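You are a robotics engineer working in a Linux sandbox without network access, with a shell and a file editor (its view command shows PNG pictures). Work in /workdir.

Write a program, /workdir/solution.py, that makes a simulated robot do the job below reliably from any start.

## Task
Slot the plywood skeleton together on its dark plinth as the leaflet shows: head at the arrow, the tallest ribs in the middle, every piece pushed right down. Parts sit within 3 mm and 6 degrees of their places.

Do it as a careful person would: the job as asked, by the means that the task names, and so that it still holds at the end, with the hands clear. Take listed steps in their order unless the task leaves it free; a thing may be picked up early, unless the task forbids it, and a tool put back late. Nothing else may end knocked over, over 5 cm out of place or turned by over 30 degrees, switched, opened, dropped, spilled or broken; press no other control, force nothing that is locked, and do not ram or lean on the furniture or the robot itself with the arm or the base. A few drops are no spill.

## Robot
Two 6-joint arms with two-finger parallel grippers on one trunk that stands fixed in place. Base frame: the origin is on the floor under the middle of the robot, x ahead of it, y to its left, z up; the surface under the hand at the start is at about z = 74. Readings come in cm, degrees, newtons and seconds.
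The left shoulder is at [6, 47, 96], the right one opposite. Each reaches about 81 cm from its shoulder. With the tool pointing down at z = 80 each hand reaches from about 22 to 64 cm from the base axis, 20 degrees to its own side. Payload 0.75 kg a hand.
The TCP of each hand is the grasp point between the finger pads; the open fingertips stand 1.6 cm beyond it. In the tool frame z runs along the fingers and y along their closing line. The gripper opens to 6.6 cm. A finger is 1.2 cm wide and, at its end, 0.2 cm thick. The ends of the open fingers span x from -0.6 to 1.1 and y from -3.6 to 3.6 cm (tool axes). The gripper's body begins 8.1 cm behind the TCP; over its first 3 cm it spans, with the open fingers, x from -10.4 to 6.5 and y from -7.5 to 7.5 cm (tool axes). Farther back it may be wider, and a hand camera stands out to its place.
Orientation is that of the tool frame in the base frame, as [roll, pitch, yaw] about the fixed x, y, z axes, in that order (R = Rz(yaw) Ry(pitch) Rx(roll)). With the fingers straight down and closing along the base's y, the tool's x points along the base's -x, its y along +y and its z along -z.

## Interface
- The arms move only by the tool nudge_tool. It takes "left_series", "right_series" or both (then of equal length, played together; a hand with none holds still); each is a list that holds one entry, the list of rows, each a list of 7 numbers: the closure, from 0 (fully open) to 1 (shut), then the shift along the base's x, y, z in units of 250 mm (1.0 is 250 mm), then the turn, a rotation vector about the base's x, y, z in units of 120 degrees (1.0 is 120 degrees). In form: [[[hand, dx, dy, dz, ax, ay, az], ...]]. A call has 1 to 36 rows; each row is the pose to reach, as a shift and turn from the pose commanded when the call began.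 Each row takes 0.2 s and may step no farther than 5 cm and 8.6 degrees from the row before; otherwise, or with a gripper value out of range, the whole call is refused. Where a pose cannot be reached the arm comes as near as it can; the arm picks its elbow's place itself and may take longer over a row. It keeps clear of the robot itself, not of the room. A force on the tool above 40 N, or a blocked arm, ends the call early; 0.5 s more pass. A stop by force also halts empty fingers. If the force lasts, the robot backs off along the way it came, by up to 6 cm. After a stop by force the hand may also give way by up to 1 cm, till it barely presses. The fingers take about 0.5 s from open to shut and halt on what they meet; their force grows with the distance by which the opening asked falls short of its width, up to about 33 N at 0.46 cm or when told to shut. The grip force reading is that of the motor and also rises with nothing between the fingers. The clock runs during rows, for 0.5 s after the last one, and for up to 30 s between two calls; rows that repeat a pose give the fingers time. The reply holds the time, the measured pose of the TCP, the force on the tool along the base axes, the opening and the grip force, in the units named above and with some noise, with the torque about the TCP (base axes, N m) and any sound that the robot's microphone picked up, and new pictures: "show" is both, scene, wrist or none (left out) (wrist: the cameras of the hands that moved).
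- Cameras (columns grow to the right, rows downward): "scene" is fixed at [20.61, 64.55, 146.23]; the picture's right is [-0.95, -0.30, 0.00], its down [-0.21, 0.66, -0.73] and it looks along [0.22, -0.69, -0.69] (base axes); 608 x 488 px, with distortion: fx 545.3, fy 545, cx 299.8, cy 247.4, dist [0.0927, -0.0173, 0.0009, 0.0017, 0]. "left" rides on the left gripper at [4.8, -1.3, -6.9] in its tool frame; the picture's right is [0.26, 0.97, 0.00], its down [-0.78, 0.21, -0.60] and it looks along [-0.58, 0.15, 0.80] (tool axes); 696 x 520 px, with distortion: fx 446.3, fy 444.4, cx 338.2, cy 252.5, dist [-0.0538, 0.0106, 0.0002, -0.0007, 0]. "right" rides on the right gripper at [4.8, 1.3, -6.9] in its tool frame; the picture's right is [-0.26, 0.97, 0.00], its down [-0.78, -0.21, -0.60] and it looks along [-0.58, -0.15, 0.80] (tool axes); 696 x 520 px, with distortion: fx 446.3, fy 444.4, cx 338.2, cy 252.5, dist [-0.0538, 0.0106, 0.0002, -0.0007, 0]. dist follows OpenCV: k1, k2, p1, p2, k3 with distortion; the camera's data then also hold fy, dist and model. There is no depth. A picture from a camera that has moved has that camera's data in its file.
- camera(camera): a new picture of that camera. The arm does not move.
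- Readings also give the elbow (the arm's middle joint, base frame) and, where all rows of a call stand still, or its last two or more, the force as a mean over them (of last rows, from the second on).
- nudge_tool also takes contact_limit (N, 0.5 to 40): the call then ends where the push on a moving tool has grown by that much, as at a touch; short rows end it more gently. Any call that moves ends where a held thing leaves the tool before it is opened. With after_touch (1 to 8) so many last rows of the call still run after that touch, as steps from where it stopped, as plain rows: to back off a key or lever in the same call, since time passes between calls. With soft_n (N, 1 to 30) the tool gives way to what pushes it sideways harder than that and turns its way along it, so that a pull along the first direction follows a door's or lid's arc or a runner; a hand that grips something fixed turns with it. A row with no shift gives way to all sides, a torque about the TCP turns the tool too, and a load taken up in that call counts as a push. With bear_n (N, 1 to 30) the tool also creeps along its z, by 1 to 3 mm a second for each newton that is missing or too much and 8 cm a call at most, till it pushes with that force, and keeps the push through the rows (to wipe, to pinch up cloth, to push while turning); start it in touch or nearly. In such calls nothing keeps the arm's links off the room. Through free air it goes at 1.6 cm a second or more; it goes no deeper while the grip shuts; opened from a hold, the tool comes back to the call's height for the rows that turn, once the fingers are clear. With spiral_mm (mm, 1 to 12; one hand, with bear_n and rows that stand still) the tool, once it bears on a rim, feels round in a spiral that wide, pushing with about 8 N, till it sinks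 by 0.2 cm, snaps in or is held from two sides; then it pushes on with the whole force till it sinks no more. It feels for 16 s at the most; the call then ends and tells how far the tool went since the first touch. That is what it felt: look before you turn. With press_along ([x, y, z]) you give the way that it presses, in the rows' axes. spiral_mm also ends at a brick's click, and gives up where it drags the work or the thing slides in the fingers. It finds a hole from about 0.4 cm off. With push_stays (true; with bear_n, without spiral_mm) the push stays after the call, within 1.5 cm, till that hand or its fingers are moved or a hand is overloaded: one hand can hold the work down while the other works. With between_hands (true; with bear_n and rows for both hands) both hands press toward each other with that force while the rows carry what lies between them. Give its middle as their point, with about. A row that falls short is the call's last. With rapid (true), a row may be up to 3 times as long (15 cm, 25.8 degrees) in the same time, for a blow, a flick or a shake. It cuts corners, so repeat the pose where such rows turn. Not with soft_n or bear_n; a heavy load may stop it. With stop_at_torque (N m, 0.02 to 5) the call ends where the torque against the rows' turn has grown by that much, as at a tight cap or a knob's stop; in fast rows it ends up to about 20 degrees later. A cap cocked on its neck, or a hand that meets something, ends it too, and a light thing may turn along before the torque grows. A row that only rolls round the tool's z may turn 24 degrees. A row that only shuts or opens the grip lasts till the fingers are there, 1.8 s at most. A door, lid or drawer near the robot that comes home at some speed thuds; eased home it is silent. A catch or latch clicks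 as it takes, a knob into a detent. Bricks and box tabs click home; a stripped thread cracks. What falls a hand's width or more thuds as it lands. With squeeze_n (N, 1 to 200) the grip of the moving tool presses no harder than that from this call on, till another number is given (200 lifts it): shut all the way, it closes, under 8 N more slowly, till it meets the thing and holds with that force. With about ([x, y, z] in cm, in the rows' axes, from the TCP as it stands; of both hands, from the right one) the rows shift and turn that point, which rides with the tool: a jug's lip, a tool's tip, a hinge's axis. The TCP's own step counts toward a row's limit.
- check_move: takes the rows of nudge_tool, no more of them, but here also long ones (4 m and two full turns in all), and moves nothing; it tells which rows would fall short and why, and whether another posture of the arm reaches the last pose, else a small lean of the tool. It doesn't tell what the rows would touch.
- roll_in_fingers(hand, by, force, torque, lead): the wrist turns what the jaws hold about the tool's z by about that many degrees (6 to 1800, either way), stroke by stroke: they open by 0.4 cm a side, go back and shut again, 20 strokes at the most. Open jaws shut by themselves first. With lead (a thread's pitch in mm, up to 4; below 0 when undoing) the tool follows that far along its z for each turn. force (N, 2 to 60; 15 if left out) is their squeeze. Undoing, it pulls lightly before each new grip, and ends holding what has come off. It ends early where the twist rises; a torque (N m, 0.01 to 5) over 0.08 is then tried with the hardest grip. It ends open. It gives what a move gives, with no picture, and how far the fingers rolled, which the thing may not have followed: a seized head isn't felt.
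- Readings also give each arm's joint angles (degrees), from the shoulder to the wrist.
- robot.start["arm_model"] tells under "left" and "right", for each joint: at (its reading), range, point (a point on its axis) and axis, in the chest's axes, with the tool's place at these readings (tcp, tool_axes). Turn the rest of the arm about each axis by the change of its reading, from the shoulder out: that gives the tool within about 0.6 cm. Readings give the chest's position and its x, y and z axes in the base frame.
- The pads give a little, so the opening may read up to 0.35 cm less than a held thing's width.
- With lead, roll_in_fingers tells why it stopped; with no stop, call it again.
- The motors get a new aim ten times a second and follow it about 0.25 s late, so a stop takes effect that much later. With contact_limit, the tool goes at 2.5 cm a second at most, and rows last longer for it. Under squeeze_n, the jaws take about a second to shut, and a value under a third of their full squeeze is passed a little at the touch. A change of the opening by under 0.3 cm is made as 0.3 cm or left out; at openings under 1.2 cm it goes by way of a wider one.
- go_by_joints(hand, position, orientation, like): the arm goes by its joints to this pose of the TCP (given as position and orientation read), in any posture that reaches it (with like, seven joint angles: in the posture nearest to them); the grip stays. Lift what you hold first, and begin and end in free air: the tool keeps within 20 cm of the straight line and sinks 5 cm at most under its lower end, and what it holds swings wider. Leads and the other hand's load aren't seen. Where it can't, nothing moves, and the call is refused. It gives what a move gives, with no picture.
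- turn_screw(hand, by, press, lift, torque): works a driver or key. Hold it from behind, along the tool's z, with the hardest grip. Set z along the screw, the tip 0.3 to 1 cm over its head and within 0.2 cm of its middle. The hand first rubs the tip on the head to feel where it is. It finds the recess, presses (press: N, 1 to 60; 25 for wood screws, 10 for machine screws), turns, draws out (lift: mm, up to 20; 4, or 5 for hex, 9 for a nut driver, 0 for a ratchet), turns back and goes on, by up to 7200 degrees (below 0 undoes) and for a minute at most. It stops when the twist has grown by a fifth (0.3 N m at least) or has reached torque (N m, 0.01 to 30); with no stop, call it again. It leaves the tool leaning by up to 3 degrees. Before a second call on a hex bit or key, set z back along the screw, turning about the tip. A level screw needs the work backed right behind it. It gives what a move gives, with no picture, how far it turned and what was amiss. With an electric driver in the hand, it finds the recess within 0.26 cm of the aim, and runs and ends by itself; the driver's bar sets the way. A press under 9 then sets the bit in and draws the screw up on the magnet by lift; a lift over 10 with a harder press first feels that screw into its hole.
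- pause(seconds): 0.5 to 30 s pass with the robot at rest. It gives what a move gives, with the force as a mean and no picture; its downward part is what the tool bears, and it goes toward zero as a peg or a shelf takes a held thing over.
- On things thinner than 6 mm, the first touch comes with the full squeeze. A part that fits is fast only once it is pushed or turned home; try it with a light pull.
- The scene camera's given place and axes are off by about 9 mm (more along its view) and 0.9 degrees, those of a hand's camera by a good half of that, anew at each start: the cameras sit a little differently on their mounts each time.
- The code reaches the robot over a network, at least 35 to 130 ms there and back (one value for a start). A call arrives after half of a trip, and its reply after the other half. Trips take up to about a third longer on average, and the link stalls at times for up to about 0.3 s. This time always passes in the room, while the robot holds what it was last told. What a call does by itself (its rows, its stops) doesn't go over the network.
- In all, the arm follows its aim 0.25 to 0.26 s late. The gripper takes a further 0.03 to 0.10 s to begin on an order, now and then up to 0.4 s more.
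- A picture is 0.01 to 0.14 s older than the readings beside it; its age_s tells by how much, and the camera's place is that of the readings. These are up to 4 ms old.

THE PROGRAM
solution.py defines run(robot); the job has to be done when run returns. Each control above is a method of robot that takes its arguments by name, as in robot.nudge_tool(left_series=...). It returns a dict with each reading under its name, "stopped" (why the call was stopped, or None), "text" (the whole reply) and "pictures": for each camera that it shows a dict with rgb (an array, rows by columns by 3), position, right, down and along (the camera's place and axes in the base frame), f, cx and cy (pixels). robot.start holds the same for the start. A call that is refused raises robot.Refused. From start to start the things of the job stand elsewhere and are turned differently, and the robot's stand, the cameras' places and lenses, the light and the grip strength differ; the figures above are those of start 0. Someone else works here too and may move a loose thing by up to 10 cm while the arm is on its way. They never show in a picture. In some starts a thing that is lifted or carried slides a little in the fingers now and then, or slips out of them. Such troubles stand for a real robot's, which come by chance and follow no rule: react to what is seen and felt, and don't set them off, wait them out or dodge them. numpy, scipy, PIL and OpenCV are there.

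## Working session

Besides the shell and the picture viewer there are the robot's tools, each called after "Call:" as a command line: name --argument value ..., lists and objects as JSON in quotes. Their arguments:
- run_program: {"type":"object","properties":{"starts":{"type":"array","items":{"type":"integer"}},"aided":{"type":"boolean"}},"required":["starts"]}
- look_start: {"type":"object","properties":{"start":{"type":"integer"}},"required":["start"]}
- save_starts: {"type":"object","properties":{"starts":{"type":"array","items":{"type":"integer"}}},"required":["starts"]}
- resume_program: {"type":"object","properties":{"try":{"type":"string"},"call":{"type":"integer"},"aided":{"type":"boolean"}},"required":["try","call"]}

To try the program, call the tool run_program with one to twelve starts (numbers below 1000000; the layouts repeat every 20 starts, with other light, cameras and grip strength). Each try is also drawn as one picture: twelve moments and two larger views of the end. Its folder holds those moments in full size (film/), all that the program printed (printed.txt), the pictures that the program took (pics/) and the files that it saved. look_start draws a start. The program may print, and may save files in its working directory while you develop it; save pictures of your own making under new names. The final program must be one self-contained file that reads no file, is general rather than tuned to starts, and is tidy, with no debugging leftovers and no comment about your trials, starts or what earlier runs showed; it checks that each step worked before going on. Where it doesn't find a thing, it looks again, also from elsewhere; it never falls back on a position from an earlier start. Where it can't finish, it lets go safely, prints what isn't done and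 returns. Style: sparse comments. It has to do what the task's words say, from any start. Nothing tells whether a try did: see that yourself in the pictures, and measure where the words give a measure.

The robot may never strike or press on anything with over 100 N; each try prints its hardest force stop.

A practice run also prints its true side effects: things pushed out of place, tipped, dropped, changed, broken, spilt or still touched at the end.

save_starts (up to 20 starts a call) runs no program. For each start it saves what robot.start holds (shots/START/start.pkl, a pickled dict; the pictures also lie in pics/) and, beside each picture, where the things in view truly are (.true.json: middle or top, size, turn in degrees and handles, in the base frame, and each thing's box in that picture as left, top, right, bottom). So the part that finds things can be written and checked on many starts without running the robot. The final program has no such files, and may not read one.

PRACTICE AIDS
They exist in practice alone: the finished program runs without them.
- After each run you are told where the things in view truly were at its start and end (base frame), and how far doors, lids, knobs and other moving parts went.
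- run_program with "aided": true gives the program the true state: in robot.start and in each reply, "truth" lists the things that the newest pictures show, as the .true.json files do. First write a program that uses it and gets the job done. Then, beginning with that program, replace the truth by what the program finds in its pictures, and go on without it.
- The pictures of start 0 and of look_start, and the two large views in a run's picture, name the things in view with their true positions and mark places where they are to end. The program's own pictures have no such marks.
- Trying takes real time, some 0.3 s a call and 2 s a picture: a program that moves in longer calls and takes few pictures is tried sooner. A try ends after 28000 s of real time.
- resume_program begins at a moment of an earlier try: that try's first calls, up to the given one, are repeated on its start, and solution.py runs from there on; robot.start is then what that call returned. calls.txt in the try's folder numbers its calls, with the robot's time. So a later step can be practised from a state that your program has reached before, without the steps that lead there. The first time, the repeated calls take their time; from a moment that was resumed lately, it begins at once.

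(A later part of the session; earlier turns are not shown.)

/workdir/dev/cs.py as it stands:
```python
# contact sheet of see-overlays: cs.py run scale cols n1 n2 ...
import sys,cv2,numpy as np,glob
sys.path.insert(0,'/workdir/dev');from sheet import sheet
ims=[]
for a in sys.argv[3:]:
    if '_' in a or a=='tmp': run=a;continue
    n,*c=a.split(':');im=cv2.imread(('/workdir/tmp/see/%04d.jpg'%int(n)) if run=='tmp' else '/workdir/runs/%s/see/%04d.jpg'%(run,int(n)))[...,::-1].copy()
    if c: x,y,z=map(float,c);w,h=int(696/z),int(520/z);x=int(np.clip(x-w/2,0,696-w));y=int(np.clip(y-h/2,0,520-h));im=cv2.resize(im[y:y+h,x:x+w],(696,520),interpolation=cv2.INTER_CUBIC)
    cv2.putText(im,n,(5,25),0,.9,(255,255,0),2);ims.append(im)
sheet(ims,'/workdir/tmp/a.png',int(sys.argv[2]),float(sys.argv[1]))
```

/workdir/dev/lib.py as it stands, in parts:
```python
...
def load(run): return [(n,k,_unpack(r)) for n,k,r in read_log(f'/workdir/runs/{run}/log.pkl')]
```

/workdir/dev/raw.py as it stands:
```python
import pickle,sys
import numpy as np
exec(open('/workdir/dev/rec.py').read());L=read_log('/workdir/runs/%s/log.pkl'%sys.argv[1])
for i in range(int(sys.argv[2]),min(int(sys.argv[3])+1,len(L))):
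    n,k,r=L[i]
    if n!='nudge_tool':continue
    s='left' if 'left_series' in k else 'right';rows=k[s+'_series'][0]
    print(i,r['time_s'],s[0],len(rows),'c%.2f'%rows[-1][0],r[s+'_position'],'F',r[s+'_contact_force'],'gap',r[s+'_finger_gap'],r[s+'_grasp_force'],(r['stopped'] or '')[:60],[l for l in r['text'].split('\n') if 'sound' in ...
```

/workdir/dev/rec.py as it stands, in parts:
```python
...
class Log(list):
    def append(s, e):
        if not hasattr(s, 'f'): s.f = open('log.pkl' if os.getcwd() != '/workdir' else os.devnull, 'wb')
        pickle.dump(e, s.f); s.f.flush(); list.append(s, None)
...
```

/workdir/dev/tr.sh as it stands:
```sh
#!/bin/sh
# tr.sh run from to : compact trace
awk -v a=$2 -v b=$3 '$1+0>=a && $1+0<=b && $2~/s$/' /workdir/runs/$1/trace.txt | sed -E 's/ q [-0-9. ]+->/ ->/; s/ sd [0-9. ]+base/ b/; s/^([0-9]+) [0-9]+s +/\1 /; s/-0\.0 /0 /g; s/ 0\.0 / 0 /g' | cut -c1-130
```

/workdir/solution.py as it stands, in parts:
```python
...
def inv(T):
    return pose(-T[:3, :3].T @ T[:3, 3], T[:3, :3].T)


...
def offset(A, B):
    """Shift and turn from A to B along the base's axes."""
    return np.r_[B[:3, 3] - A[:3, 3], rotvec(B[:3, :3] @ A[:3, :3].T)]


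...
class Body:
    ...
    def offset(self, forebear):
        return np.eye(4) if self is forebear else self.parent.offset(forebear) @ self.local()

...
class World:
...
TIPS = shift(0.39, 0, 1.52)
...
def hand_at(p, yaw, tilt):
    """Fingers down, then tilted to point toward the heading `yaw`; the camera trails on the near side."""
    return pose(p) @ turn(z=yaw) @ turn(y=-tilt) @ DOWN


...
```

View /workdir/runs/011_start14/film.png

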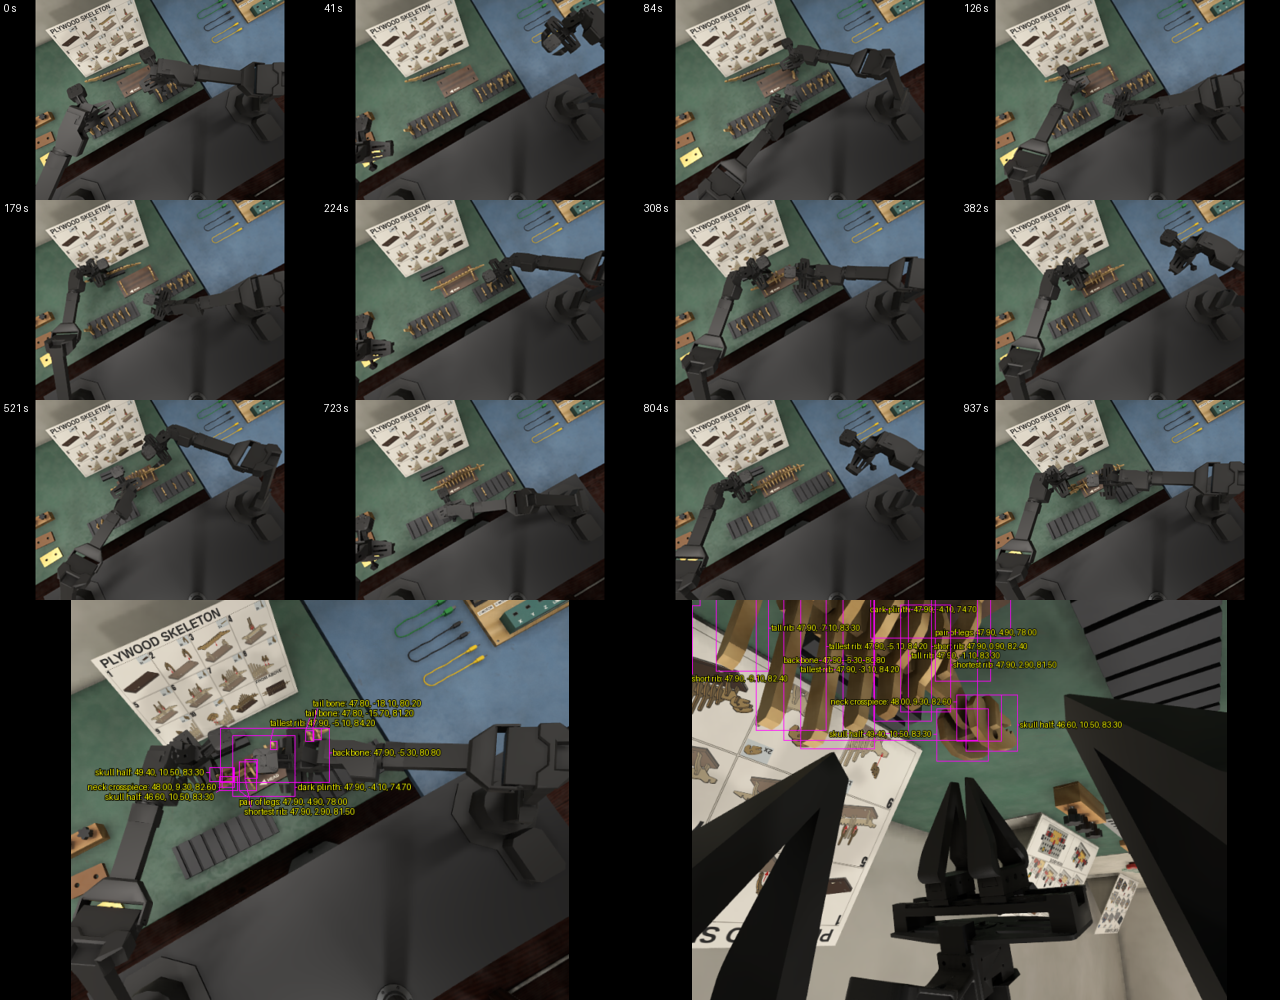

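```bash
cd /workdir; dev/tr.sh 011_start0 0 135
```

```text
22 PICK pair of legs Rf(0,4)t0 c0.1
24 see r 98--99-9
29 gap 0.50 0.5 0 0.1 |0.0 -0.2 0.0
29 PUT plinth 9.0 0.0
30 mv15 lag 1.0 -0.9 0.4 -> 1.1 2.1 25.1 |10.1 -0.2 0.1
32 see l 99 err 0.3 0.8 24.1 |9.3 -0.1 -0.3 b 47.31 -6.32 -96.1
33 see r 99 err 1.3 0 23.7 |9.5 -0.2 -0.1 b 47.27 -6.24 -96.3
34 mv2 lag -1.2 0.7 -0.1 -> -1.0 3.0 13.9 |9.5 -0.3 0.2
35 see l 99 err -1.2 3.0 14.1 |9.5 -0.3 0.1 b 47.27 -6.25 -96.3
36 see r 99 err -1.2 3.1 14.1 |9.5 -0.3 0.1 b 47.27 -6.25 -96.3
37 mv1 lag -1.1 1.6 -0.9 -> -1.4 4.3 12.6 |10.1 0 0.2
38 mv1 lag 1.5 0.5 2.2 -> 1.7 3.5 15.7 |10.1 -0.4 -0.1
39 mv1 lag -3.9 -1.8 -1.3 -> -4.2 0.5 12.2 |9.9 0.6 0.3
40 mv1 lag -1.1 -0.7 -1.3 -> -1.2 2.0 12.2 |10.1 0.2 0.1
41 mv1 lag 0.6 -0.7 0.3 -> 0.6 2.1 13.8 |10.0 0 -0.0
42 mv5 lag 1.2 4.9 3.8 -> 0.8 1.2 8.8 |10.2 -0.2 0.1
43 see l 99 err 0.2 1.3 8.8 |10.1 0 -0.2 b 47.26 -6.26 -96.3
44 mv1 lag -0.4 6.4 2.5 -> -0.9 -0.4 7.6 |10.5 -0.3 -0.1
45 see l 99 err -0.8 0.5 7.8 |11.1 -0.3 0 b 47.26 -6.28 -96.3
46 mv6 lag -0.2 2.1 1.2 -> -0.7 0.6 1.1 |0.1 0.3 -0.3
47 see l 98 err -0.7 0.3 1.2 |-0.1 0.4 -0.3 b 47.28 -6.29 -96.2
48 mv2 lag -0.4 0.9 3.3 -> -0.7 0.7 0.3 |-0.2 0.3 -0.2
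51 see l 98 err -0.5 0.4 0.3 |0.0 0 -0.2 b 47.27 -6.28 -96.2
51 PICK pair of legs Lf(0,4)t20 c0.5
53 see l 8-999---9
62 gap 0.50 1.3 0 -1.0 |0.0 0.2 0.0
62 PUT plinth -9.0 0.0
63 mv16 lag 2.3 0.5 -0.3 -> 2.3 -1.8 24.3 |-9.7 -0.2 0.2
66 see r 989 err 0.6 -1.0 22.7 |-10.0 -0.5 0.1 b 47.26 -6.30 -96.0
67 see l 9-8 err 0.8 -0.8 22.6 |-10.1 -0.4 0 b 47.25 -6.33 -96.1
68 mv1 lag -1.4 -0.5 -0.6 -> -1.6 -3.4 13.4 |-10.1 0.3 -0.0
69 see r 989 err -1.5 -3.4 13.7 |-10.0 0.3 0 b 47.26 -6.33 -96.1
70 see l 9-7 err -1.5 -3.8 13.8 |-10.1 0.3 0 b 47.26 -6.32 -96.1
71 mv1 lag -0.2 -0.9 0.5 -> -0.1 -3.7 14.0 |-10.1 0.1 -0.1
72 mv1 lag -0.4 0.8 -1.2 -> -0.5 -2.0 12.3 |-10.0 0 -0.0
73 mv1 lag -0.6 1.2 -0.9 -> -0.7 -1.4 12.6 |-9.8 0 0.0
74 mv1 lag -0.4 1.0 -0.5 -> -0.5 -1.7 13.0 |-9.9 0 0.0
75 mv1 lag 0.5 0.2 0.9 -> 0.6 -2.5 14.4 |-9.9 -0.1 0.1
76 mv5 lag -0.9 -4.0 3.1 -> -0.2 -0.3 8.1 |-10.4 -0.4 -0.2
77 see r 989 err -0.6 -0.5 8.3 |-10.6 -0.4 0 b 47.28 -6.32 -96.1
78 mv6 lag -0.8 -0.9 1.0 -> -0.6 -0.4 0.9 |-0.2 -0.1 0.0
79 see r 989 err -1.0 -0.4 0.5 |-0.2 -0.1 0.1 b 47.27 -6.32 -96.1
80 mv2 lag -1.0 -0.4 3.4 -> -0.9 -0.7 0.4 |-0.2 -0.1 -0.1
83 see r 989 err -0.3 -0.1 0.1 |0 -0.2 -0.1 b 47.27 -6.32 -96.1
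83 PICK backbone Rf(2,2)t30 c1.6
86 see r 98
94 gap 0.50 2.7 0 -4.1 |0.0 -0.1 0.0
94 PUT plinth 0 0.0
95 mv13 lag -3.3 0.9 -4.5 -> -0.5 -3.6 36.3 |-0.4 -0.1 0.3
98 see l 9999 err -1.7 -5.7 31.8 |-0.5 -1.2 0.2 b 47.29 -6.38 -96.2
99 see r 9-98 err -1.5 -5.6 31.7 |-0.4 -1.1 0.3 b 47.30 -6.33 -96.2
100 mv1 lag -0.8 0.6 -1.4 -> -0.5 -0.8 29.0 |0 -0.1 -0.1
101 see l 9999 err -0.9 -0.9 29.2 |0.0 -0.1 -0.2 b 47.30 -6.34 -96.2
102 see r 9-98 err -0.5 -0.6 28.8 |0.1 -0.1 -0.2 b 47.29 -6.32 -96.2
103 mv1 lag 2.1 1.3 3.0 -> -1.6 1.9 33.1 |0.1 0.3 0.2
104 mv1 lag 1.3 0.5 4.7 -> -0.7 1.2 34.9 |0 0.3 0.1
105 mv1 lag 1.0 -0.8 -2.9 -> 0.7 1.1 27.1 |-0.3 -0.1 -0.3
106 mv1 lag 1.2 -0.5 0.5 -> 0.5 1.3 30.4 |0.3 -0.2 0.2
107 mv1 lag -0.5 -0.5 -0.4 -> 0.5 -0.4 29.6 |0 0 -0.2
108 mv4 lag -0.6 -0.8 -1.1 -> 0.9 -0.6 13.9 |0 -0.2 0.2
109 see l X989 err 0.9 0.1 13.7 |0.1 -0.2 0 b 47.21 -6.26 -96.1
110 mv1 lag 1.3 0.1 0.7 -> -0.2 1.4 15.2 |0.2 -0.1 -0.1
111 mv1 lag -0.8 -1.7 -2.4 -> 1.9 -0.6 12.0 |0 -0.5 -0.1
112 mv1 lag -0.9 0.1 -1.2 -> 0 -0.9 13.3 |-0.2 0 0.0
113 mv5 lag -0.5 -0.6 -0.9 -> 0.7 -0.5 0 |-0.2 -0.3 -0.2
114 see l X998 err 0.8 0.5 -0.6 |-0.2 -0.3 -0.3 b 47.23 -6.26 -96.1
115 mv1 lag 1.0 -0.1 1.7 -> 0 1.1 -1.3 |0 -0.1 -0.3
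118 see l X989 err 0.8 0.7 -1.0 |0.2 0 -0.1 b 47.28 -6.27 -96.3
118 PICK tallest rib Re(0,11)t20 c0.3
122 see r 9---9-9
128 gap 1.21 0 0.8 -0.2 |0.1 0 -0.0
128 PUT plinth 1.0 0.0
129 mv16 lag -1.6 -2.6 -0.2 -> -1.0 -3.2 43.0 |-0.3 -0.2 0.0
131 see l X9999 err -1.9 -3.5 41.0 |-0.3 -0.1 -0.1 b 47.31 -6.25 -96.2
132 see r 99-99 err -1.6 -3.9 40.8 |-0.1 -0.1 0 b 47.30 -6.23 -96.2
133 mv1 lag 0.8 0.8 1.3 -> 0.9 1.0 33.8 |0.1 -0.1 -0.2
134 see l 99999 err 0.5 0.7 34.1 |-0.2 -0.1 -0.1 b 47.34 -6.29 -96.2
135 see r 99-99 err 0.6 0.5 33.7 |-0.1 -0.2 -0.2 b 47.33 -6.29 -96.2
```

```bash
cd /workdir && dev/tr.sh 011_start0 135 660 | grep -v " mv" | cut -c1-110 | awk 'NR%1==0' | grep -E "PICK|PUT|gap|X" | head -100
```

```text
138 see l X9999 err -0.1 1.4 13.1 |-0.3 0.2 -0.3 b 47.33 -6.31 -96.1
144 see l X9999 err 0.4 3.1 9.8 |-0.8 0.5 0.4 b 47.36 -6.18 -96.2
148 see l 9X999 err 0.2 1.6 31.8 |-0.5 0.4 0 b 47.31 -6.28 -96.2
156 see l X9999 err 0.1 1.1 12.7 |-0.4 0 0.0 b 47.31 -6.24 -96.1
160 see l X9979 err -0.2 2.3 10.1 |0.6 -0.3 0.2 b 47.32 -6.07 -96.3
164 see l 8X9X9 err -1.0 -0.8 30.5 |-0.3 -0.1 0.3 b 47.32 -6.19 -96.2
165 see r 98-9X err -1.2 -0.9 30.9 |-0.3 0 0.4 b 47.31 -6.16 -96.3
171 see l X9999 err -0.3 0.6 6.5 |-0.8 -0.6 -0.6 b 47.27 -6.20 -96.1
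177 see l X9999 err 0 0.5 0.1 |-0.4 -0.5 0 b 47.26 -6.22 -96.0
182 see l X9999 err 0 0.5 0.3 |-0.3 -0.5 0 b 47.28 -6.22 -96.1
182 PICK tallest rib Le(0,11)t45 c1.6
189 gap 1.21 0 1.2 0.8 |0.1 0 0.0
189 PUT plinth -1.0 0.0
205 see r 97XX89 err 2.8 -2.2 28.2 |-1.3 -0.3 0.3 b 47.14 -6.11 -96.1
234 PICK tall rib Re(0,9)t15 c0.2
241 gap 1.21 0 -0.1 -1.9 |0 0 -0.0
241 PUT plinth 3.0 0.0
246 see l X899998 err -3.8 1.9 41.1 |-0.1 0.7 0.3 b 47.22 -6.19 -96.2
252 see l X899999 err 1.2 0.1 15.3 |-0.6 0.6 -1.3 b 47.23 -6.20 -96.2
257 see l X989989 err 0.1 -0.1 1.2 |-0.7 -0.1 -1.6 b 47.24 -6.18 -96.2
262 see l X999989 err 0 0.1 0.4 |-0.5 -0.6 -0.8 b 47.24 -6.21 -96.3
262 PICK tall rib Re(0,9)t25 c0.7
266 see r 99-9-X9
271 gap 1.21 0 -0.1 -0.4 |-0.1 0 -0.0
271 PUT plinth -3.0 0.0
274 see l X9999999 err -1.9 -1.7 39.9 |-0.3 -0.2 -0.1 b 47.24 -6.21 -96.3
280 see l X8999999 err 0.2 1.5 15.7 |0.1 0.3 0.3 b 47.24 -6.25 -96.3
286 see l X99999X9 err 0 0.5 2.7 |-0.1 0.2 0.1 b 47.23 -6.08 -96.7
291 see l X8999999 err -0.2 0.5 0.3 |-0.1 -0.3 0 b 47.17 -6.24 -96.2
291 PICK short rib Re(0,7)t10 c0.2
299 gap 1.24 0 -1.4 0.3 |-0.2 0 0.0
299 PUT plinth 5.0 0.0
302 see l X88998989 err -3.4 2.4 42.7 |-1.2 0.1 0.4 b 47.20 -6.25 -96.0
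316 see l X88998989 err 0.1 -0.1 1.3 |0 0.8 -0.7 b 47.23 -6.23 -96.1
321 PICK short rib Re(0,7)t25 c0.9
325 see r 9-9-X9
332 gap 1.24 0 -0.2 -1.7 |0.2 0 -0.0
332 PUT plinth -5.0 0.0
335 see l X999999999 err -0.5 -1.8 43.5 |-1.6 0.3 -0.1 b 47.25 -6.24 -96.2
342 see l X899999988 err -0.2 -0.6 12.7 |0.0 0.1 0 b 47.21 -6.24 -96.1
348 see l X8999999X8 err 0 -0.1 -0.2 |0 -0.2 -0.2 b 47.09 -6.39 -95.9
353 PICK shortest rib Rf(-2,4)t30 c2.1
357 see r 8--X9
363 gap 0.50 -0.2 0 1.0 |0.0 0.1 0.0
363 PUT plinth 7.0 0.0
384 PICK shortest rib Lf(-2,4)t35 c2.1
387 see l 99X9
392 gap 0.50 0.1 0 0.1 |0.0 -0.1 0.0
392 PUT plinth -7.0 0.0
411 see r 99XXXXXX--78 err 1.0 -3.3 17.3 |0.8 -0.6 1.2 b 47.26 -6.31 -96.2
431 PICK tail bone Rf(0,3)t0 c0.4
439 gap 0.49 -1.9 0 -0.6 |0.0 0.1 0.0
439 PUT plinth 14.0 0.0
444 see r 5X-----79-8-9 err -0.2 -1.5 43.1 |-1.5 0.1 -0.1 b 47.18 -6.16 -96.0
447 see r 7X------9-8-9 err -0.1 0.4 32.9 |-0.3 0 -0.7 b 47.18 -6.15 -95.8
454 see l 7XXXXX-XX-X-9 err -1.3 -0.3 2.0 |-0.3 0.7 0.1 b 47.27 -6.27 -96.4
458 see l -XXXX7-89-X-9 err 0.1 1.7 -0.9 |2.8 1.4 -0.3 b 46.88 -6.71 -94.9
458 PICK tail bone Lf(0,3)t5 c0.2
466 gap 0.49 -0.8 0 -0.1 |0.0 -0.2 -0.0
466 PUT rack 0 -12.6
484 PICK tail bone Rf(0,3)t5 c0.7
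492 gap 0.49 -1.0 0 -1.2 |0 0.1 -0.0
492 PUT plinth 11.6 0.0
496 see l -6X8X8999-X-98 err -0.3 -4.9 40.5 |-0.3 0.5 -2.0 b 46.74 -6.54 -94.3
497 see r XX-----XX-X-99 err -0.4 -5.3 40.3 |-1.0 0.2 -1.1 b 46.78 -6.52 -94.1
499 see l 5-8989999-X-98 err -0.4 -0.1 33.7 |-0.1 0.2 -0.5 b 46.76 -6.46 -93.9
500 see r XX---5-XX-X-X9 err -0.5 0 33.7 |-0.2 0 -0.1 b 46.77 -6.46 -94.0
506 see l 9-XXXXXXX-9--8 err 0.4 -1.5 15.7 |0.3 1.1 -0.1 b 47.07 -6.27 -95.8
510 see l 8-XXXXXXX-9-68 err -3.3 -1.0 6.3 |2.2 0.4 2.6 b 47.08 -6.22 -95.9
513 see l 8-XXXXXXX-8-8X err 0.3 1.2 32.8 |0.1 0.1 -0.2 b 47.07 -6.20 -95.8
514 see r 96-----XX-9-X8 err 1.4 2.3 28.4 |-2.3 -1.4 -0.6 b 47.05 -6.21 -95.9
521 see l 7-XXXXXX8-9--9 err 0.4 0.7 12.7 |-0.2 0.4 -1.3 b 46.98 -6.29 -95.7
525 see l 9-XXXXXX9-9--9 err -0.2 -0.1 0.6 |0.0 0.1 -0.3 b 47.09 -6.33 -96.3
529 see l 9-XXXXXX9-9-99 err -0.7 0.2 -0.1 |1.9 1.6 0.3 b 47.00 -6.28 -95.7
529 PICK neck crosspiece Le(0,1)t30 c1.8
538 gap 4.88 0 -0.2 0.4 |0.0 0 -0.0
538 PUT plinth -13.4 0.0
543 see l X8-89-8--8-9--8 err -4.1 1.7 32.9 |-0.4 -0.2 -2.2 b 46.84 -6.31 -93.5
546 see l X9-88-9--9-9--8 err -1.0 1.9 27.1 |0 0.4 -0.3 b 46.82 -6.30 -93.5
550 see l X8-99-8--9-9--X err -0.1 -0.2 15.0 |0.1 0.3 0.2 b 46.82 -6.31 -93.6
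553 see l X8-99-9--8-8--8 err 0.1 -0.4 1.1 |0.2 0 0.7 b 46.84 -6.36 -93.8
557 PICK skull half Lf(-1,2)t5 c0.8
566 gap 0.49 -0.5 0 -1.4 |0.0 0.4 0.0
566 PUT plinth -13.4 -1.4
570 see r 8X85787--X-X--X9 err -0.7 -4.4 38.2 |0.1 0.3 2.4 b 46.98 -6.32 -95.8
571 see l 8X5XX-X--X-X--X9 err 0.9 -6.7 39.7 |0.0 0.5 2.3 b 47.11 -6.28 -96.1
573 see r 9X87797--X-X--X8 err 0.8 0.9 29.7 |0.5 0 -0.3 b 47.11 -6.30 -96.1
574 see l X--XX-X--X-X--X8 err 0.7 0.8 29.7 |0.4 0 -0.3 b 47.12 -6.30 -96.1
584 see r 9XXXXXX--X-X--X8 err -0.6 -1.0 5.9 |0.4 -0.7 1.1 b 47.00 -6.38 -96.3
588 PICK skull half Rf(-0,3)t5 c0.3
595 gap 0.49 0.1 0 0.2 |0.0 0 0.0
595 PUT rack 1.2 -12.6
619 PICK skull half Lf(-1,2)t15 c0.9
629 gap 0.49 -1.1 0 1.0 |0.0 -0.1 0.0
629 PUT plinth -13.4 1.4
634 see l 9X--------8X--XXX err -1.3 -1.7 34.7 |0.8 0.1 0.4 b 47.04 -6.27 -96.1
637 see l 97--------9X--XX6 err -1.2 -1.4 28.1 |-1.4 0.7 0.3 b 47.04 -6.24 -96.1
647 see r 97898887-8-8--8X8 err 0 1.2 2.4 |1.0 0.2 0.2 b 47.16 -6.21 -96.4
651 see r 98899886-9-8--8X9 err -0.9 0.4 0.2 |-1.9 -1.1 0.6 b 47.11 -6.21 -96.5
```

```bash
cd /workdir && dev/tr.sh 011_start0 425 460; python dev/cs.py 0.6 3 011_start0 426 430 444 450 454 458
```

```text
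425 mv1 lag 0.5 -2.0 1.2 -> 0.7 -2.1 15.7 |-0.1 0 -0.4
426 mv5 lag -0.3 -0.2 -0.9 -> -0.4 -0.3 0.1 |0.3 -0.1 -0.3
427 see r 99989989--98 err 0.2 -0.2 0.3 |0.7 0.7 -1.2 b 47.29 -6.30 -96.3
428 mv2 lag 0.2 -2.3 3.7 -> 0.4 -2.4 0.8 |0.1 -0.3 -0.6
431 see r 99999998--98 err 0.7 0.4 -0.1 |1.4 1.3 -0.7 b 47.28 -6.31 -96.3
431 PICK tail bone Rf(0,3)t0 c0.4
433 see r 7999
439 gap 0.49 -1.9 0 -0.6 |0.0 0.1 0.0
439 PUT plinth 14.0 0.0
440 mv15 lag -2.0 1.2 0.7 -> -2.1 1.1 43.8 |0.1 -0.2 0.1
443 see l 679789-99-9-9 err -0.3 -1.3 43.1 |-0.1 0.8 -1.2 b 47.14 -6.16 -96.1
444 see r 5X-----79-8-9 err -0.2 -1.5 43.1 |-1.5 0.1 -0.1 b 47.18 -6.16 -96.0
445 mv2 lag 0.3 0.4 0.6 -> 0.2 0.4 33.1 |0.0 0.1 -0.4
446 see l 779799-99-9-9 err 0 0.7 33.0 |0.0 0.2 -0.5 b 47.17 -6.16 -95.9
447 see r 7X------9-8-9 err -0.1 0.4 32.9 |-0.3 0 -0.7 b 47.18 -6.15 -95.8
448 mv5 lag 1.4 -0.9 1.3 -> 1.5 -0.7 16.3 |0.1 0.1 -0.4
449 see l 878899-98-9-9 err -0.2 0.4 19.1 |0.6 0.8 -1.3 b 47.15 -6.22 -96.3
450 mv1 lag 1.6 0.2 2.1 -> 1.5 0.4 16.6 |0.2 0.1 -0.0
451 mv1 lag 0.7 0.2 1.7 -> 0.7 0.3 16.2 |0.2 0 0.3
452 mv1 lag -1.2 -0.6 -0.7 -> -1.2 -0.7 13.8 |0.1 0.2 0.3
453 mv5 lag -0.4 -0.2 0.4 -> -0.4 -0.3 1.4 |0.1 0.1 0.4
454 see l 7XXXXX-XX-X-9 err -1.3 -0.3 2.0 |-0.3 0.7 0.1 b 47.27 -6.27 -96.4
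455 mv2 lag 0.4 0.9 2.8 -> 0.2 1.0 -0.2 |0.2 0.1 0.4
458 see l -XXXX7-89-X-9 err 0.1 1.7 -0.9 |2.8 1.4 -0.3 b 46.88 -6.71 -94.9
458 PICK tail bone Lf(0,3)t5 c0.2
460 see l 768[ WARN:0@0.009] global loadsave.cpp:275 findDecoder imread_('/workdir/runs/011_start0/see/0426.jpg'): can't open/read file: check file path/integrity
Traceback (most recent call last):
  File "/workdir/dev/cs.py", line 7, in <module>
    n,*c=a.split(':');im=cv2.imread(('/workdir/tmp/see/%04d.jpg'%int(n)) if run=='tmp' else '/workdir/runs/%s/see/%04d.jpg'%(run,int(n)))[...,::-1].copy()
                         ~~~~~~~~~~~~~~~~~~~~~~~~~~~~~~~~~~~~~~~~~~~~~~~~~~~~~~~~~~~~~~~~~~~~~~~~~~~~~~~~~~~~~~~~~~~~~~~~~~~~~~~~~~~~~~~~^^^^^^^^^^
TypeError: 'NoneType' object is not subscriptable
```

View /workdir/tmp/a.png

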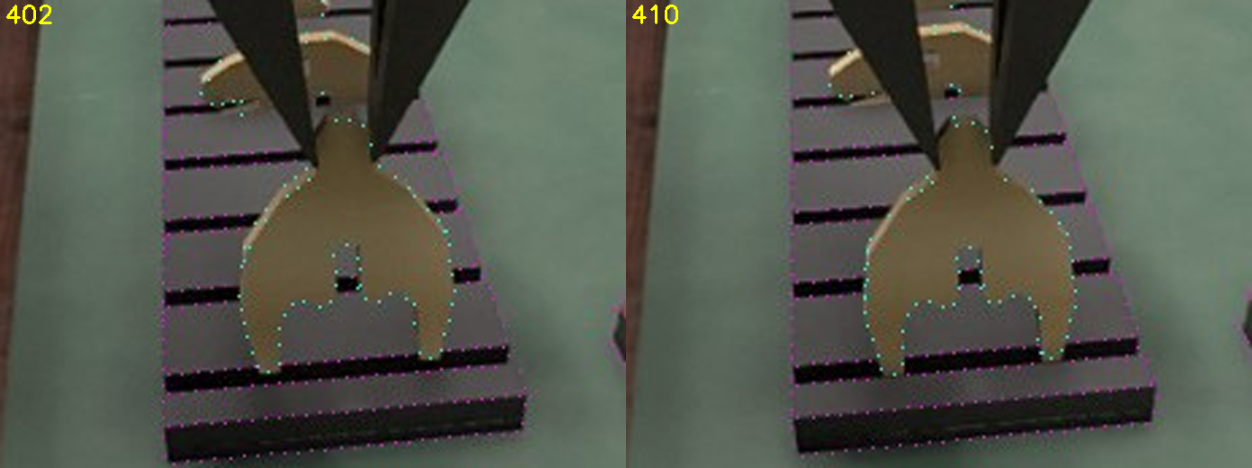

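```bash
cd /workdir && python dev/cs.py 0.7 3 011_start0 443 449 454 458 496 557; python dev/raw.py 011_start0 447 458
```

```text
448 606.7 r 6 c1.00 [46.33, -20.04, 85.07] F [2.7, 1.9, 3.6] gap 0.49 32.7  []
450 608.1 r 1 c1.00 [46.45, -20.03, 84.8] F [4.1, 2.8, 6.3] gap 0.49 33.4  []
451 608.9 r 1 c1.00 [46.36, -20.03, 84.76] F [15.6, 9.5, -3.6] gap 0.49 32.5  []
452 609.6 r 1 c1.00 [46.17, -20.1, 84.52] F [4.3, 3.0, 4.9] gap 0.49 32.9  []
453 611.4 r 6 c1.00 [46.27, -20.08, 83.28] F [-4.1, -2.4, 5.3] gap 0.49 32.9  []
455 613.4 r 3 c1.00 [46.41, -20.01, 83.07] F [2.9, 2.4, 9.0] gap 0.49 33.7  []
456 614.3 r 2 c0.81 [46.4, -20.1, 83.03] F [-7.6, -4.5, -3.2] gap 1.28 0.1  []
457 616.3 r 7 c0.81 [46.27, -20.19, 86.18] F [-1.7, -1.4, -8.0] gap 1.28 0.0  []
```

View /workdir/tmp/a.png

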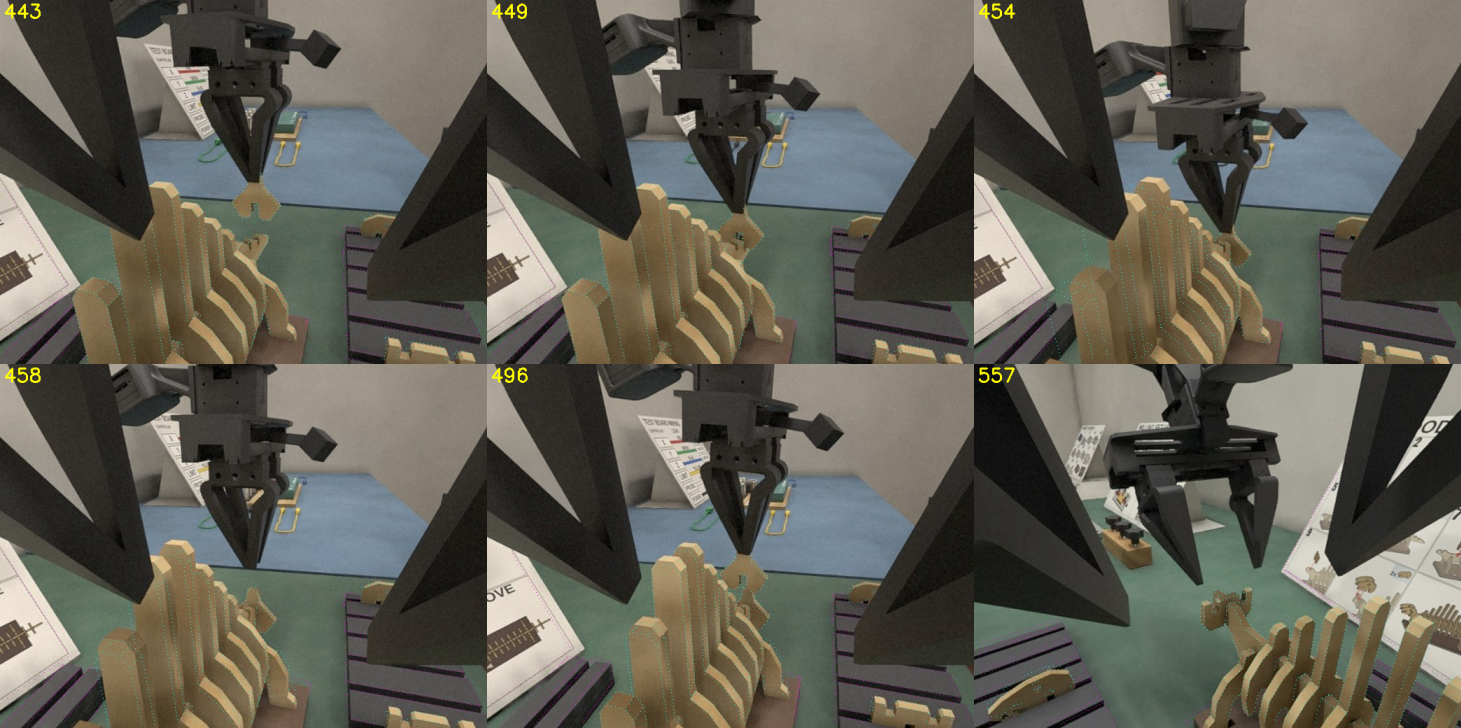

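```bash
cd /workdir && dev/tr.sh 011_start3 195 262; tail -12 runs/011_start7/trace.txt | cut -c1-150; dev/tr.sh 011_start7 285 300
```

```text
195 see l 98998-9 err -0.4 -0.5 44.5 |-0.1 -0.1 -0.1 b 41.19 5.70 -86.6
196 mv2 lag 0.2 0.1 0.5 -> 0.3 -0.1 33.0 |-0.2 -0.2 -0.0
197 see r 9789799 err 0.5 -0.2 33.1 |-0.1 -0.1 0.1 b 41.19 5.71 -86.6
198 see l 99998-9 err 0.4 0.1 32.9 |-0.2 -0.2 -0.1 b 41.20 5.70 -86.6
199 mv5 lag 0.4 0.4 -0.6 -> 0.2 0.7 14.4 |0.3 0.2 -0.2
200 see r 9899899 err 0.3 0.7 14.7 |0.7 0.4 1.0 b 41.18 5.71 -86.7
201 see l 9898--9 err 0.1 0.6 14.6 |0.4 0.2 -0.1 b 41.20 5.71 -86.6
202 mv5 lag 0.6 -0.1 0.5 -> 0.5 0.3 1.5 |0.4 0.2 0.0
203 see r 9899699 err 0.3 0 1.8 |0.8 0.3 1.1 b 41.16 5.73 -86.6
204 see l 9899--9 err 0.3 0 1.4 |0.4 0.2 0 b 41.18 5.73 -86.6
205 mv2 lag -0.2 -0.9 3.0 -> -0.2 -1.1 0 |-0.3 -0.1 0.1
208 see r 9899999 err -0.2 0 0.4 |0.7 -0.3 1.2 b 41.18 5.76 -86.6
208 PICK tall rib Re(0,9)t25 c0.5
210 see r 9998-8
216 gap 1.22 0 -0.7 0.1 |-0.2 0 -0.0
216 PUT plinth 3.0 0.0
218 mv21 lag -2.1 -0.6 2.1 -> -1.7 -1.1 45.2 |-0.6 -0.5 0.0
221 see l 999888-7 err -2.0 -0.6 42.6 |-1.1 -0.2 0 b 41.19 5.74 -86.5
222 see r 9--98-89 err -2.0 -1.3 42.3 |-0.8 -0.3 0 b 41.18 5.75 -86.5
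223 mv1 lag 2.3 -2.2 1.4 -> 2.3 -2.4 33.9 |0.0 -0.2 -0.3
224 see l 998899-6 err 2.1 -2.1 33.8 |0 -0.1 -0.3 b 41.19 5.74 -86.6
225 see r 9--89-99 err 2.0 -2.2 33.9 |0.1 -0.1 -0.3 b 41.19 5.75 -86.6
226 mv1 lag 0.4 -2.2 0 -> -0.2 -2.5 32.0 |-0.3 0.5 0.0
227 mv1 lag -0.7 -1.8 -4.1 -> -1.2 -1.8 28.0 |-0.1 0.4 0.1
228 mv1 lag -0.4 -0.8 -3.3 -> -0.4 -0.8 28.7 |0 0 0.2
229 mv1 lag 0.6 0.6 2.1 -> 0.7 0.7 34.1 |0.2 -0.1 0.1
230 mv1 lag 0.7 0.7 2.4 -> 0.9 0.9 34.4 |0.3 -0.2 0.2
231 mv5 lag -0.1 0.8 1.9 -> -0.1 0.9 16.9 |0.1 0 0.3
232 see l 999798-7 err 0.1 -1.1 16.8 |-5.6 -0.4 -0.2 b 41.18 5.74 -86.6
233 see r 9-988-9X err 0.1 -1.4 16.7 |-5.4 -0.4 -0.2 b 41.18 5.76 -86.6
234 mv2 lag 0.7 0 -1.2 -> 0.3 -0.4 13.5 |-0.2 0.2 0.1
235 mv5 lag 1.9 3.7 8.1 -> 2.1 4.4 9.2 |0.9 0 -0.3
236 see l 997897-7 err 0.6 -2.3 10.9 |0.1 1.7 -1.6 b 41.16 5.90 -86.5
237 see r 9-X79-9X err 0.6 -1.8 11.2 |-0.2 1.8 -1.6 b 41.15 5.87 -86.5
238 mv5 lag -0.2 0.7 -3.1 -> 0.3 -1.3 30.0 |-0.3 1.9 -1.4
239 mv1 lag 0.1 0.1 -1.7 -> -0.3 0 30.8 |-0.1 0.4 0.2
240 see l 988X8--X err 0.3 0.1 30.3 |-0.1 0.5 0.2 b 41.14 5.84 -86.5
241 see r 9--98-96 err 0.6 1.5 30.7 |0.7 0.8 1.8 b 41.12 5.83 -86.5
242 mv1 lag 0.5 1.5 0.5 -> 0.5 1.5 32.5 |0.2 0 0.4
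243 mv1 lag 0.5 -0.1 0.7 -> 0.4 -0.4 32.7 |-0.2 0 -0.0
244 mv5 lag 0.1 -0.1 1.0 -> 0.1 0 16.0 |0.1 -0.1 -0.4
245 see l 989899-8 err 0.5 5.4 14.5 |5.0 -0.5 -0.3 b 41.14 5.77 -86.5
246 see r 9-888-98 err 0.5 3.0 13.6 |3.3 -0.3 0.4 b 41.14 5.80 -86.6
247 mv2 lag -0.6 0.5 0 -> -0.6 0.5 14.6 |0.1 -0.1 -0.1
248 mv5 lag 0.7 3.6 8.1 -> 1.0 4.5 9.1 |1.0 -0.1 -0.6
249 see l 997888-8 err 0.4 2.7 10.8 |-0.4 -0.1 1.2 b 41.15 5.90 -86.6
250 see r 9-998-99 err 0.5 1.4 10.1 |-0.3 0.4 -0.4 b 41.13 5.90 -86.5
251 mv5 lag -0.2 0.4 -1.4 -> 0.2 1.8 31.6 |-0.3 0.5 -0.5
252 mv1 lag 0.2 0.1 0.3 -> 0 0 32.8 |-0.1 0.2 -0.4
253 see l 987898-8 err -0.3 0.6 32.2 |-0.3 0.1 -0.2 b 41.13 5.84 -86.6
254 see r 9--99-88 err -0.3 0.9 32.3 |-0.3 0 -0.6 b 41.14 5.83 -86.6
255 mv1 lag 0.3 0.1 -0.1 -> 0.5 0.2 31.9 |0.1 -0.2 -0.4
256 mv5 lag -0.2 0.5 0.2 -> -0.3 0.5 15.2 |0.1 0.1 0.0
257 see l 987998-7 err -0.2 0.3 15.1 |-1.6 0.1 1.2 b 41.13 5.78 -86.6
258 see r 9-989-98 err -0.2 -0.2 14.6 |-0.2 0.1 0.1 b 41.13 5.80 -86.6
259 mv5 lag 0.6 2.7 7.9 -> 0.8 3.5 9.0 |0.9 -0.1 0.0
260 see l 987898-9 err 0.4 3.3 10.6 |1.1 -0.4 1.4 b 41.14 5.96 -86.6
261 see r 9-988-98 err 0.3 1.8 9.7 |0.0 0.1 -0.2 b 41.13 5.95 -86.6
262 mv5 lag 0.3 -0.4 -1.0 -> 0.8 1.2 32.0 |0 -0.1 -0.4
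  File "solution.py", line 1599, in <lambda>
    old = getattr(cls, name); setattr(cls, name, lambda *a, **k: f(old, *a, **k))
                                                                 ~^^^^^^^^^^^^^^
  File "solution.py", line 1622, in _
    old(arm, path, *a, **k); m = Dbg.move
    ~~~^^^^^^^^^^^^^^^^^^^^
  File "solution.py", line 815, in glide
    self.play(aims + aims[-1:] * int(norm(before - start) > 4), **options)
    ~~~~~~~~~^^^^^^^^^^^^^^^^^^^^^^^^^^^^^^^^^^^^^^^^^^^^^^^^^^^^^^^^^^^^^
  File "solution.py", line 800, in play
    raise Trouble(f'the {self.side} arm was stopped: {reply["stopped"] or "out of reach"}')
<run_path>.Trouble: the left arm was stopped: out of reach
285 see l X8798989-8 err -0.3 0.5 2.7 |-0.3 -0.1 -0.4 b 42.31 6.22 -96.5
286 see r 9899-9---9 err 0.1 0 1.8 |0.2 0 0.3 b 42.33 6.21 -96.5
287 mv2 lag 0.4 0.4 2.1 -> 0.3 0.6 -0.9 |0.2 0 -0.2
290 see l X8899899-8 err 0 0.4 0.3 |-0.6 -0.4 -0.6 b 42.32 6.18 -96.6
290 PICK shortest rib Lf(-2,4)t30 c1.8
292 see l 98-87
```

```bash
cd /workdir && dev/tr.sh 011_start9 385 430
```

```text
385 see r 97-------89-8 err -1.2 0.9 32.3 |0.2 0.4 -0.7 b 47.72 -13.48 -99.1
386 mv1 lag 0.5 0.3 0 -> 0.5 0.4 32.0 |0.1 -0.1 0.0
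387 mv5 lag 0.6 0.7 0 -> 0.5 0.8 15.1 |0.2 -0.1 -0.1
388 see l 978989-8-99-8 err -0.3 1.2 16.3 |-0.4 0 -0.3 b 47.70 -13.46 -99.1
389 mv1 lag 1.0 0.9 1.1 -> 0.8 1.0 15.6 |0.1 0 -0.2
390 mv1 lag 1.5 0.5 0.9 -> 1.5 0.7 15.4 |0 -0.2 0.1
391 mv1 lag 1.3 0.9 1.0 -> 1.2 1.1 15.5 |0.1 -0.1 0.0
392 mv5 lag 0 0.9 0.6 -> -0.2 1.0 1.6 |0.3 0 -0.0
393 see l 978989-9-99-9 err -0.8 1.0 1.6 |0 -1.0 0.3 b 47.67 -13.43 -98.8
394 mv2 lag -0.9 1.0 2.3 -> -1.1 0.9 -0.7 |0.1 0 0.1
397 see l 978989-8-99-9 err -0.3 0.1 0.5 |-0.8 -1.0 1.2 b 47.65 -13.44 -99.0
397 PICK tail bone Lf(0,3)t0 c0.2
399 see l 799
404 gap 0.49 -0.4 0 -0.1 |0.0 -0.2 0.0
404 PUT rack 0 -9.0
405 mv18 lag -1.3 -1.7 1.9 -> -1.3 -4.5 26.0 |-10.1 0 -0.5
408 see r 969 err -2.9 -4.3 22.8 |-10.4 0.6 -0.2 b 33.78 10.70 -1.3
409 see l 7-9 err -2.9 -3.3 22.4 |-10.1 0.4 -0.5 b 33.74 10.65 -1.3
410 mv1 lag 0.8 1.2 -0.9 -> 0.7 -1.4 12.6 |-9.9 0 0.2
411 see r 979 err 1.0 -1.6 12.4 |-9.8 0 0.2 b 33.73 10.65 -1.3
412 see l 7-9 err 1.1 -1.5 12.4 |-9.8 -0.2 0.2 b 33.72 10.65 -1.3
413 mv1 lag 0.7 -1.0 1.3 -> 0.7 -3.9 14.4 |-10.2 0 -0.0
414 mv1 lag -0.2 -0.2 -0.3 -> -0.3 -3.0 12.8 |-10.1 0.1 -0.0
415 mv5 lag -1.2 -3.3 2.3 -> -1.1 0.3 6.9 |-10.6 0 -0.2
416 see r 9-9 err -1.2 0.1 7.1 |-8.7 0.3 -1.1 b 33.73 10.68 -1.3
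417 mv6 lag 0.2 -0.8 0.8 -> -0.1 0 0.6 |-0.3 0 -0.2
418 see r 9-8 err 1.2 -1.2 0.1 |-3.5 -1.7 -3.5 b 33.71 10.68 -1.3
419 mv6 lag 0.9 -1.4 3.2 -> 1.1 -1.6 0.3 |-0.2 -0.4 -0.8
422 see r 978 err 1.2 0.1 -0.9 |-2.2 -1.8 -2.5 b 33.72 10.66 -1.2
422 PICK tail bone Rf(0,3)t5 c0.7
425 see r 7-X
```

```bash
cd /workdir && python dev/cs.py 0.75 3 011_start3 229 232 236 2>/dev/null; python dev/cs.py 0.75 3 011_start3 224 232 236 225 233 237; cp tmp/a.png tmp/b.png; python dev/cs.py 0.75 3 011_start9 416 422 425; python - <<'E'
import sys; sys.path.insert(0,'dev')
import pickle
def rl(p):
    out=[]
    with open(p,'rb') as f:
        try:
            while True: out.append(pickle.load(f))
        except EOFError: return out
L=rl('runs/011_start7/log.pkl'); print(L[-1][2]['text'][:700]); print(L[-1][1].keys(), len(L[-1][1]['left_series'][0]))
E
```

```text
time_s: 451.9
left_position: [25.32, 14.44, 80.33]
left_orientation: [179.6, 29.9, 174.9]
left_contact_force: [0.3, -0.4, 5.8]
left_moment: [0.29, -0.1, 0.23]
left_finger_gap: 1.96
left_grasp_force: 0.0
left_joint angles: [73.5, 20.0, 0.0, 124.8, -52.7, 35.8, 112.4]
left_elbow: [10.5, 31.79, 122.21]
left hand out of reach, approached as far as the arm can: row 5 (row 5: the arm would meet the robot's body; short by 0.9 cm and 0.0 degrees)
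right_position: [42.11, -0.09, 90.51]
right_orientation: [178.9, 17.9, -98.4]
right_contact_force: [0.4, 2.0, -3.3]
right_moment: [0.17, -0.08, -0.03]
right_finger_gap: 2.03
right_grasp_force: 0.0
right_joint angles: [48.9, 42.1, 0.0, 57.1, 11.5, 66.7, -36.
dict_keys(['left_series']) 6
```

View /workdir/tmp/b.png

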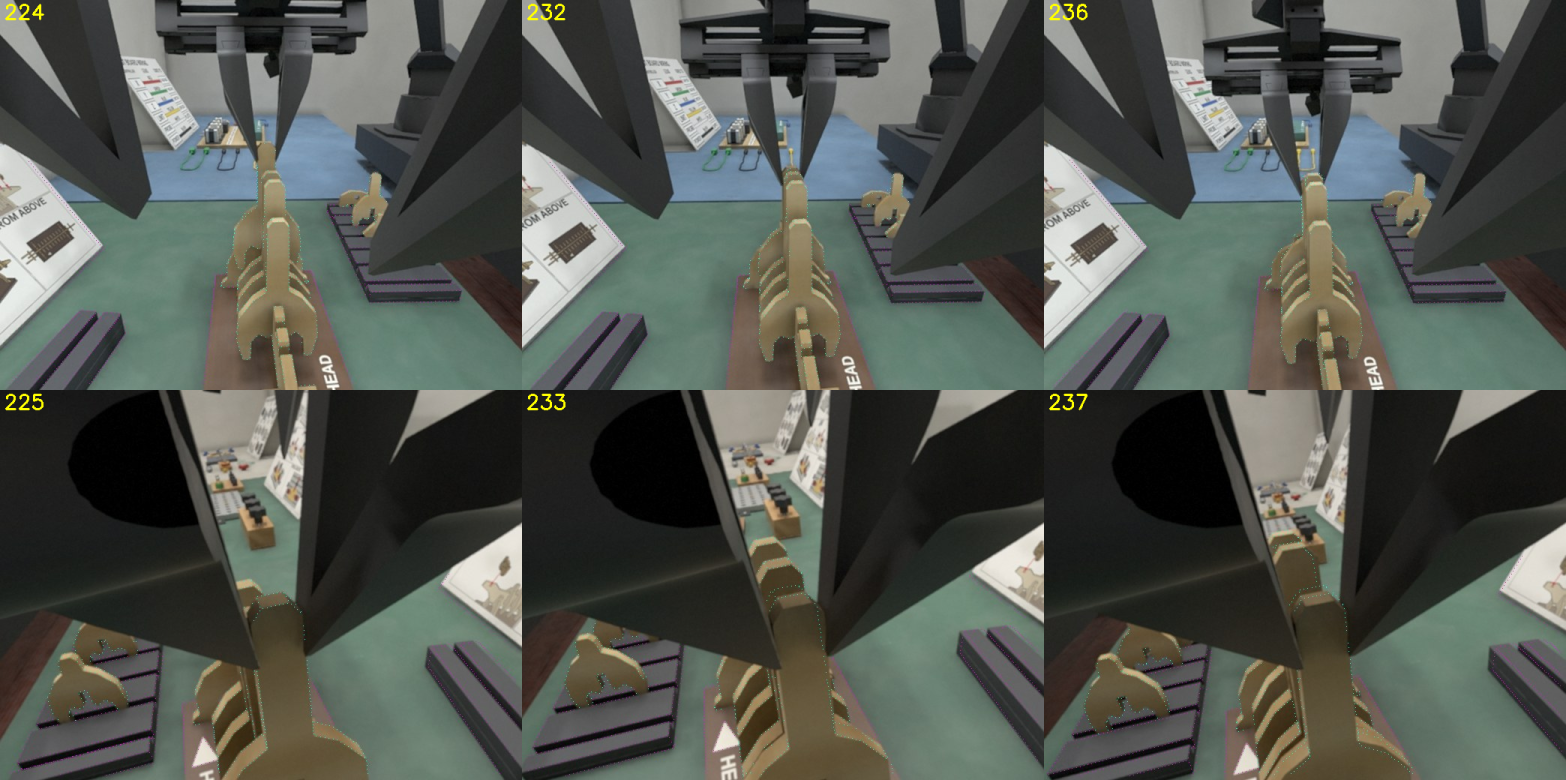

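View /workdir/tmp/a.png

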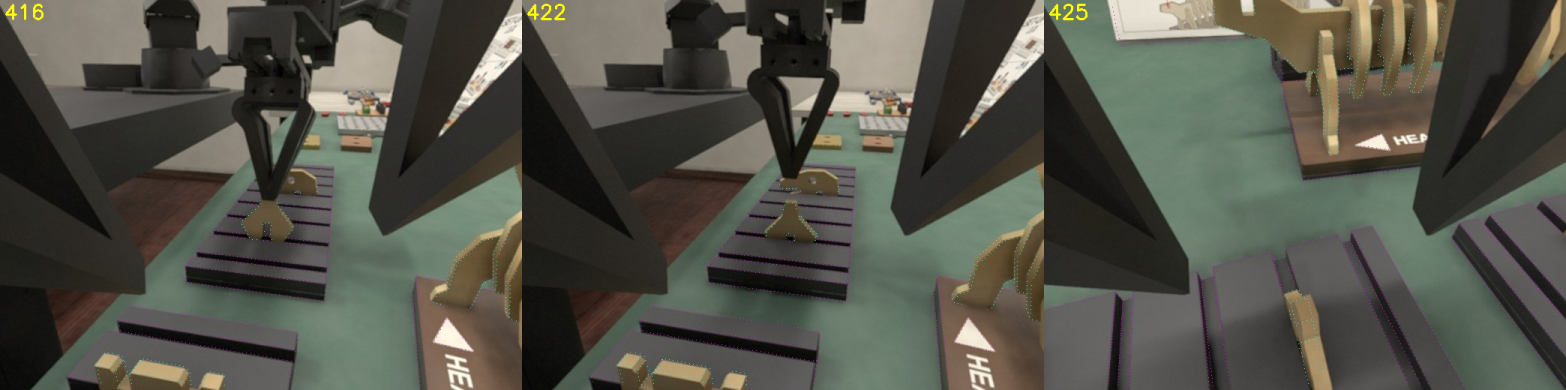

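```bash
cd /workdir && cat > dev/e7.py <<'E'

import pickle
def run(robot):
    w = World(robot); arm = w.arms[0]; out = []
    here = arm.reading
    for y, z, yaw, tilt in [(14,78,0,0),(14,78,0,15),(14,78,0,30),(14,80,0,45),(14,84,0,30),(14,88,0,30),(14,92,0,30),(14,96,0,30),(14,100,0,30),(14,88,0,0),(14,94,0,0),(0,78,0,30),(30,78,0,30),(14,78,-90,0),(14,78,-90,30),(14,78,-45,30),(24,84,-90,20),(14,82,0,55),(40,84,-45,20),(44,92,-90,0)]:
        rows = []
        xs = [42] + list(np.arange(40, 8, -1.0))
        for x in xs:
            T = hand_at((x, y, z), yaw, tilt) @ inv(TIPS)
            rows.append([0.8, *(offset(here, T) / np.repeat((25, 120), 3)).tolist()])
        try: t = robot.check_move(left_series=[rows])['text']
        except Exception as e: t = str(e)
        out.append((y, z, yaw, tilt, xs, t))
    pickle.dump(out, open('probe.pkl', 'wb'))
    print(out[2][-1][:600])
E
cat src/[a-y]_*.py dev/e7.py > solution.py
```

```text
(no output)
```

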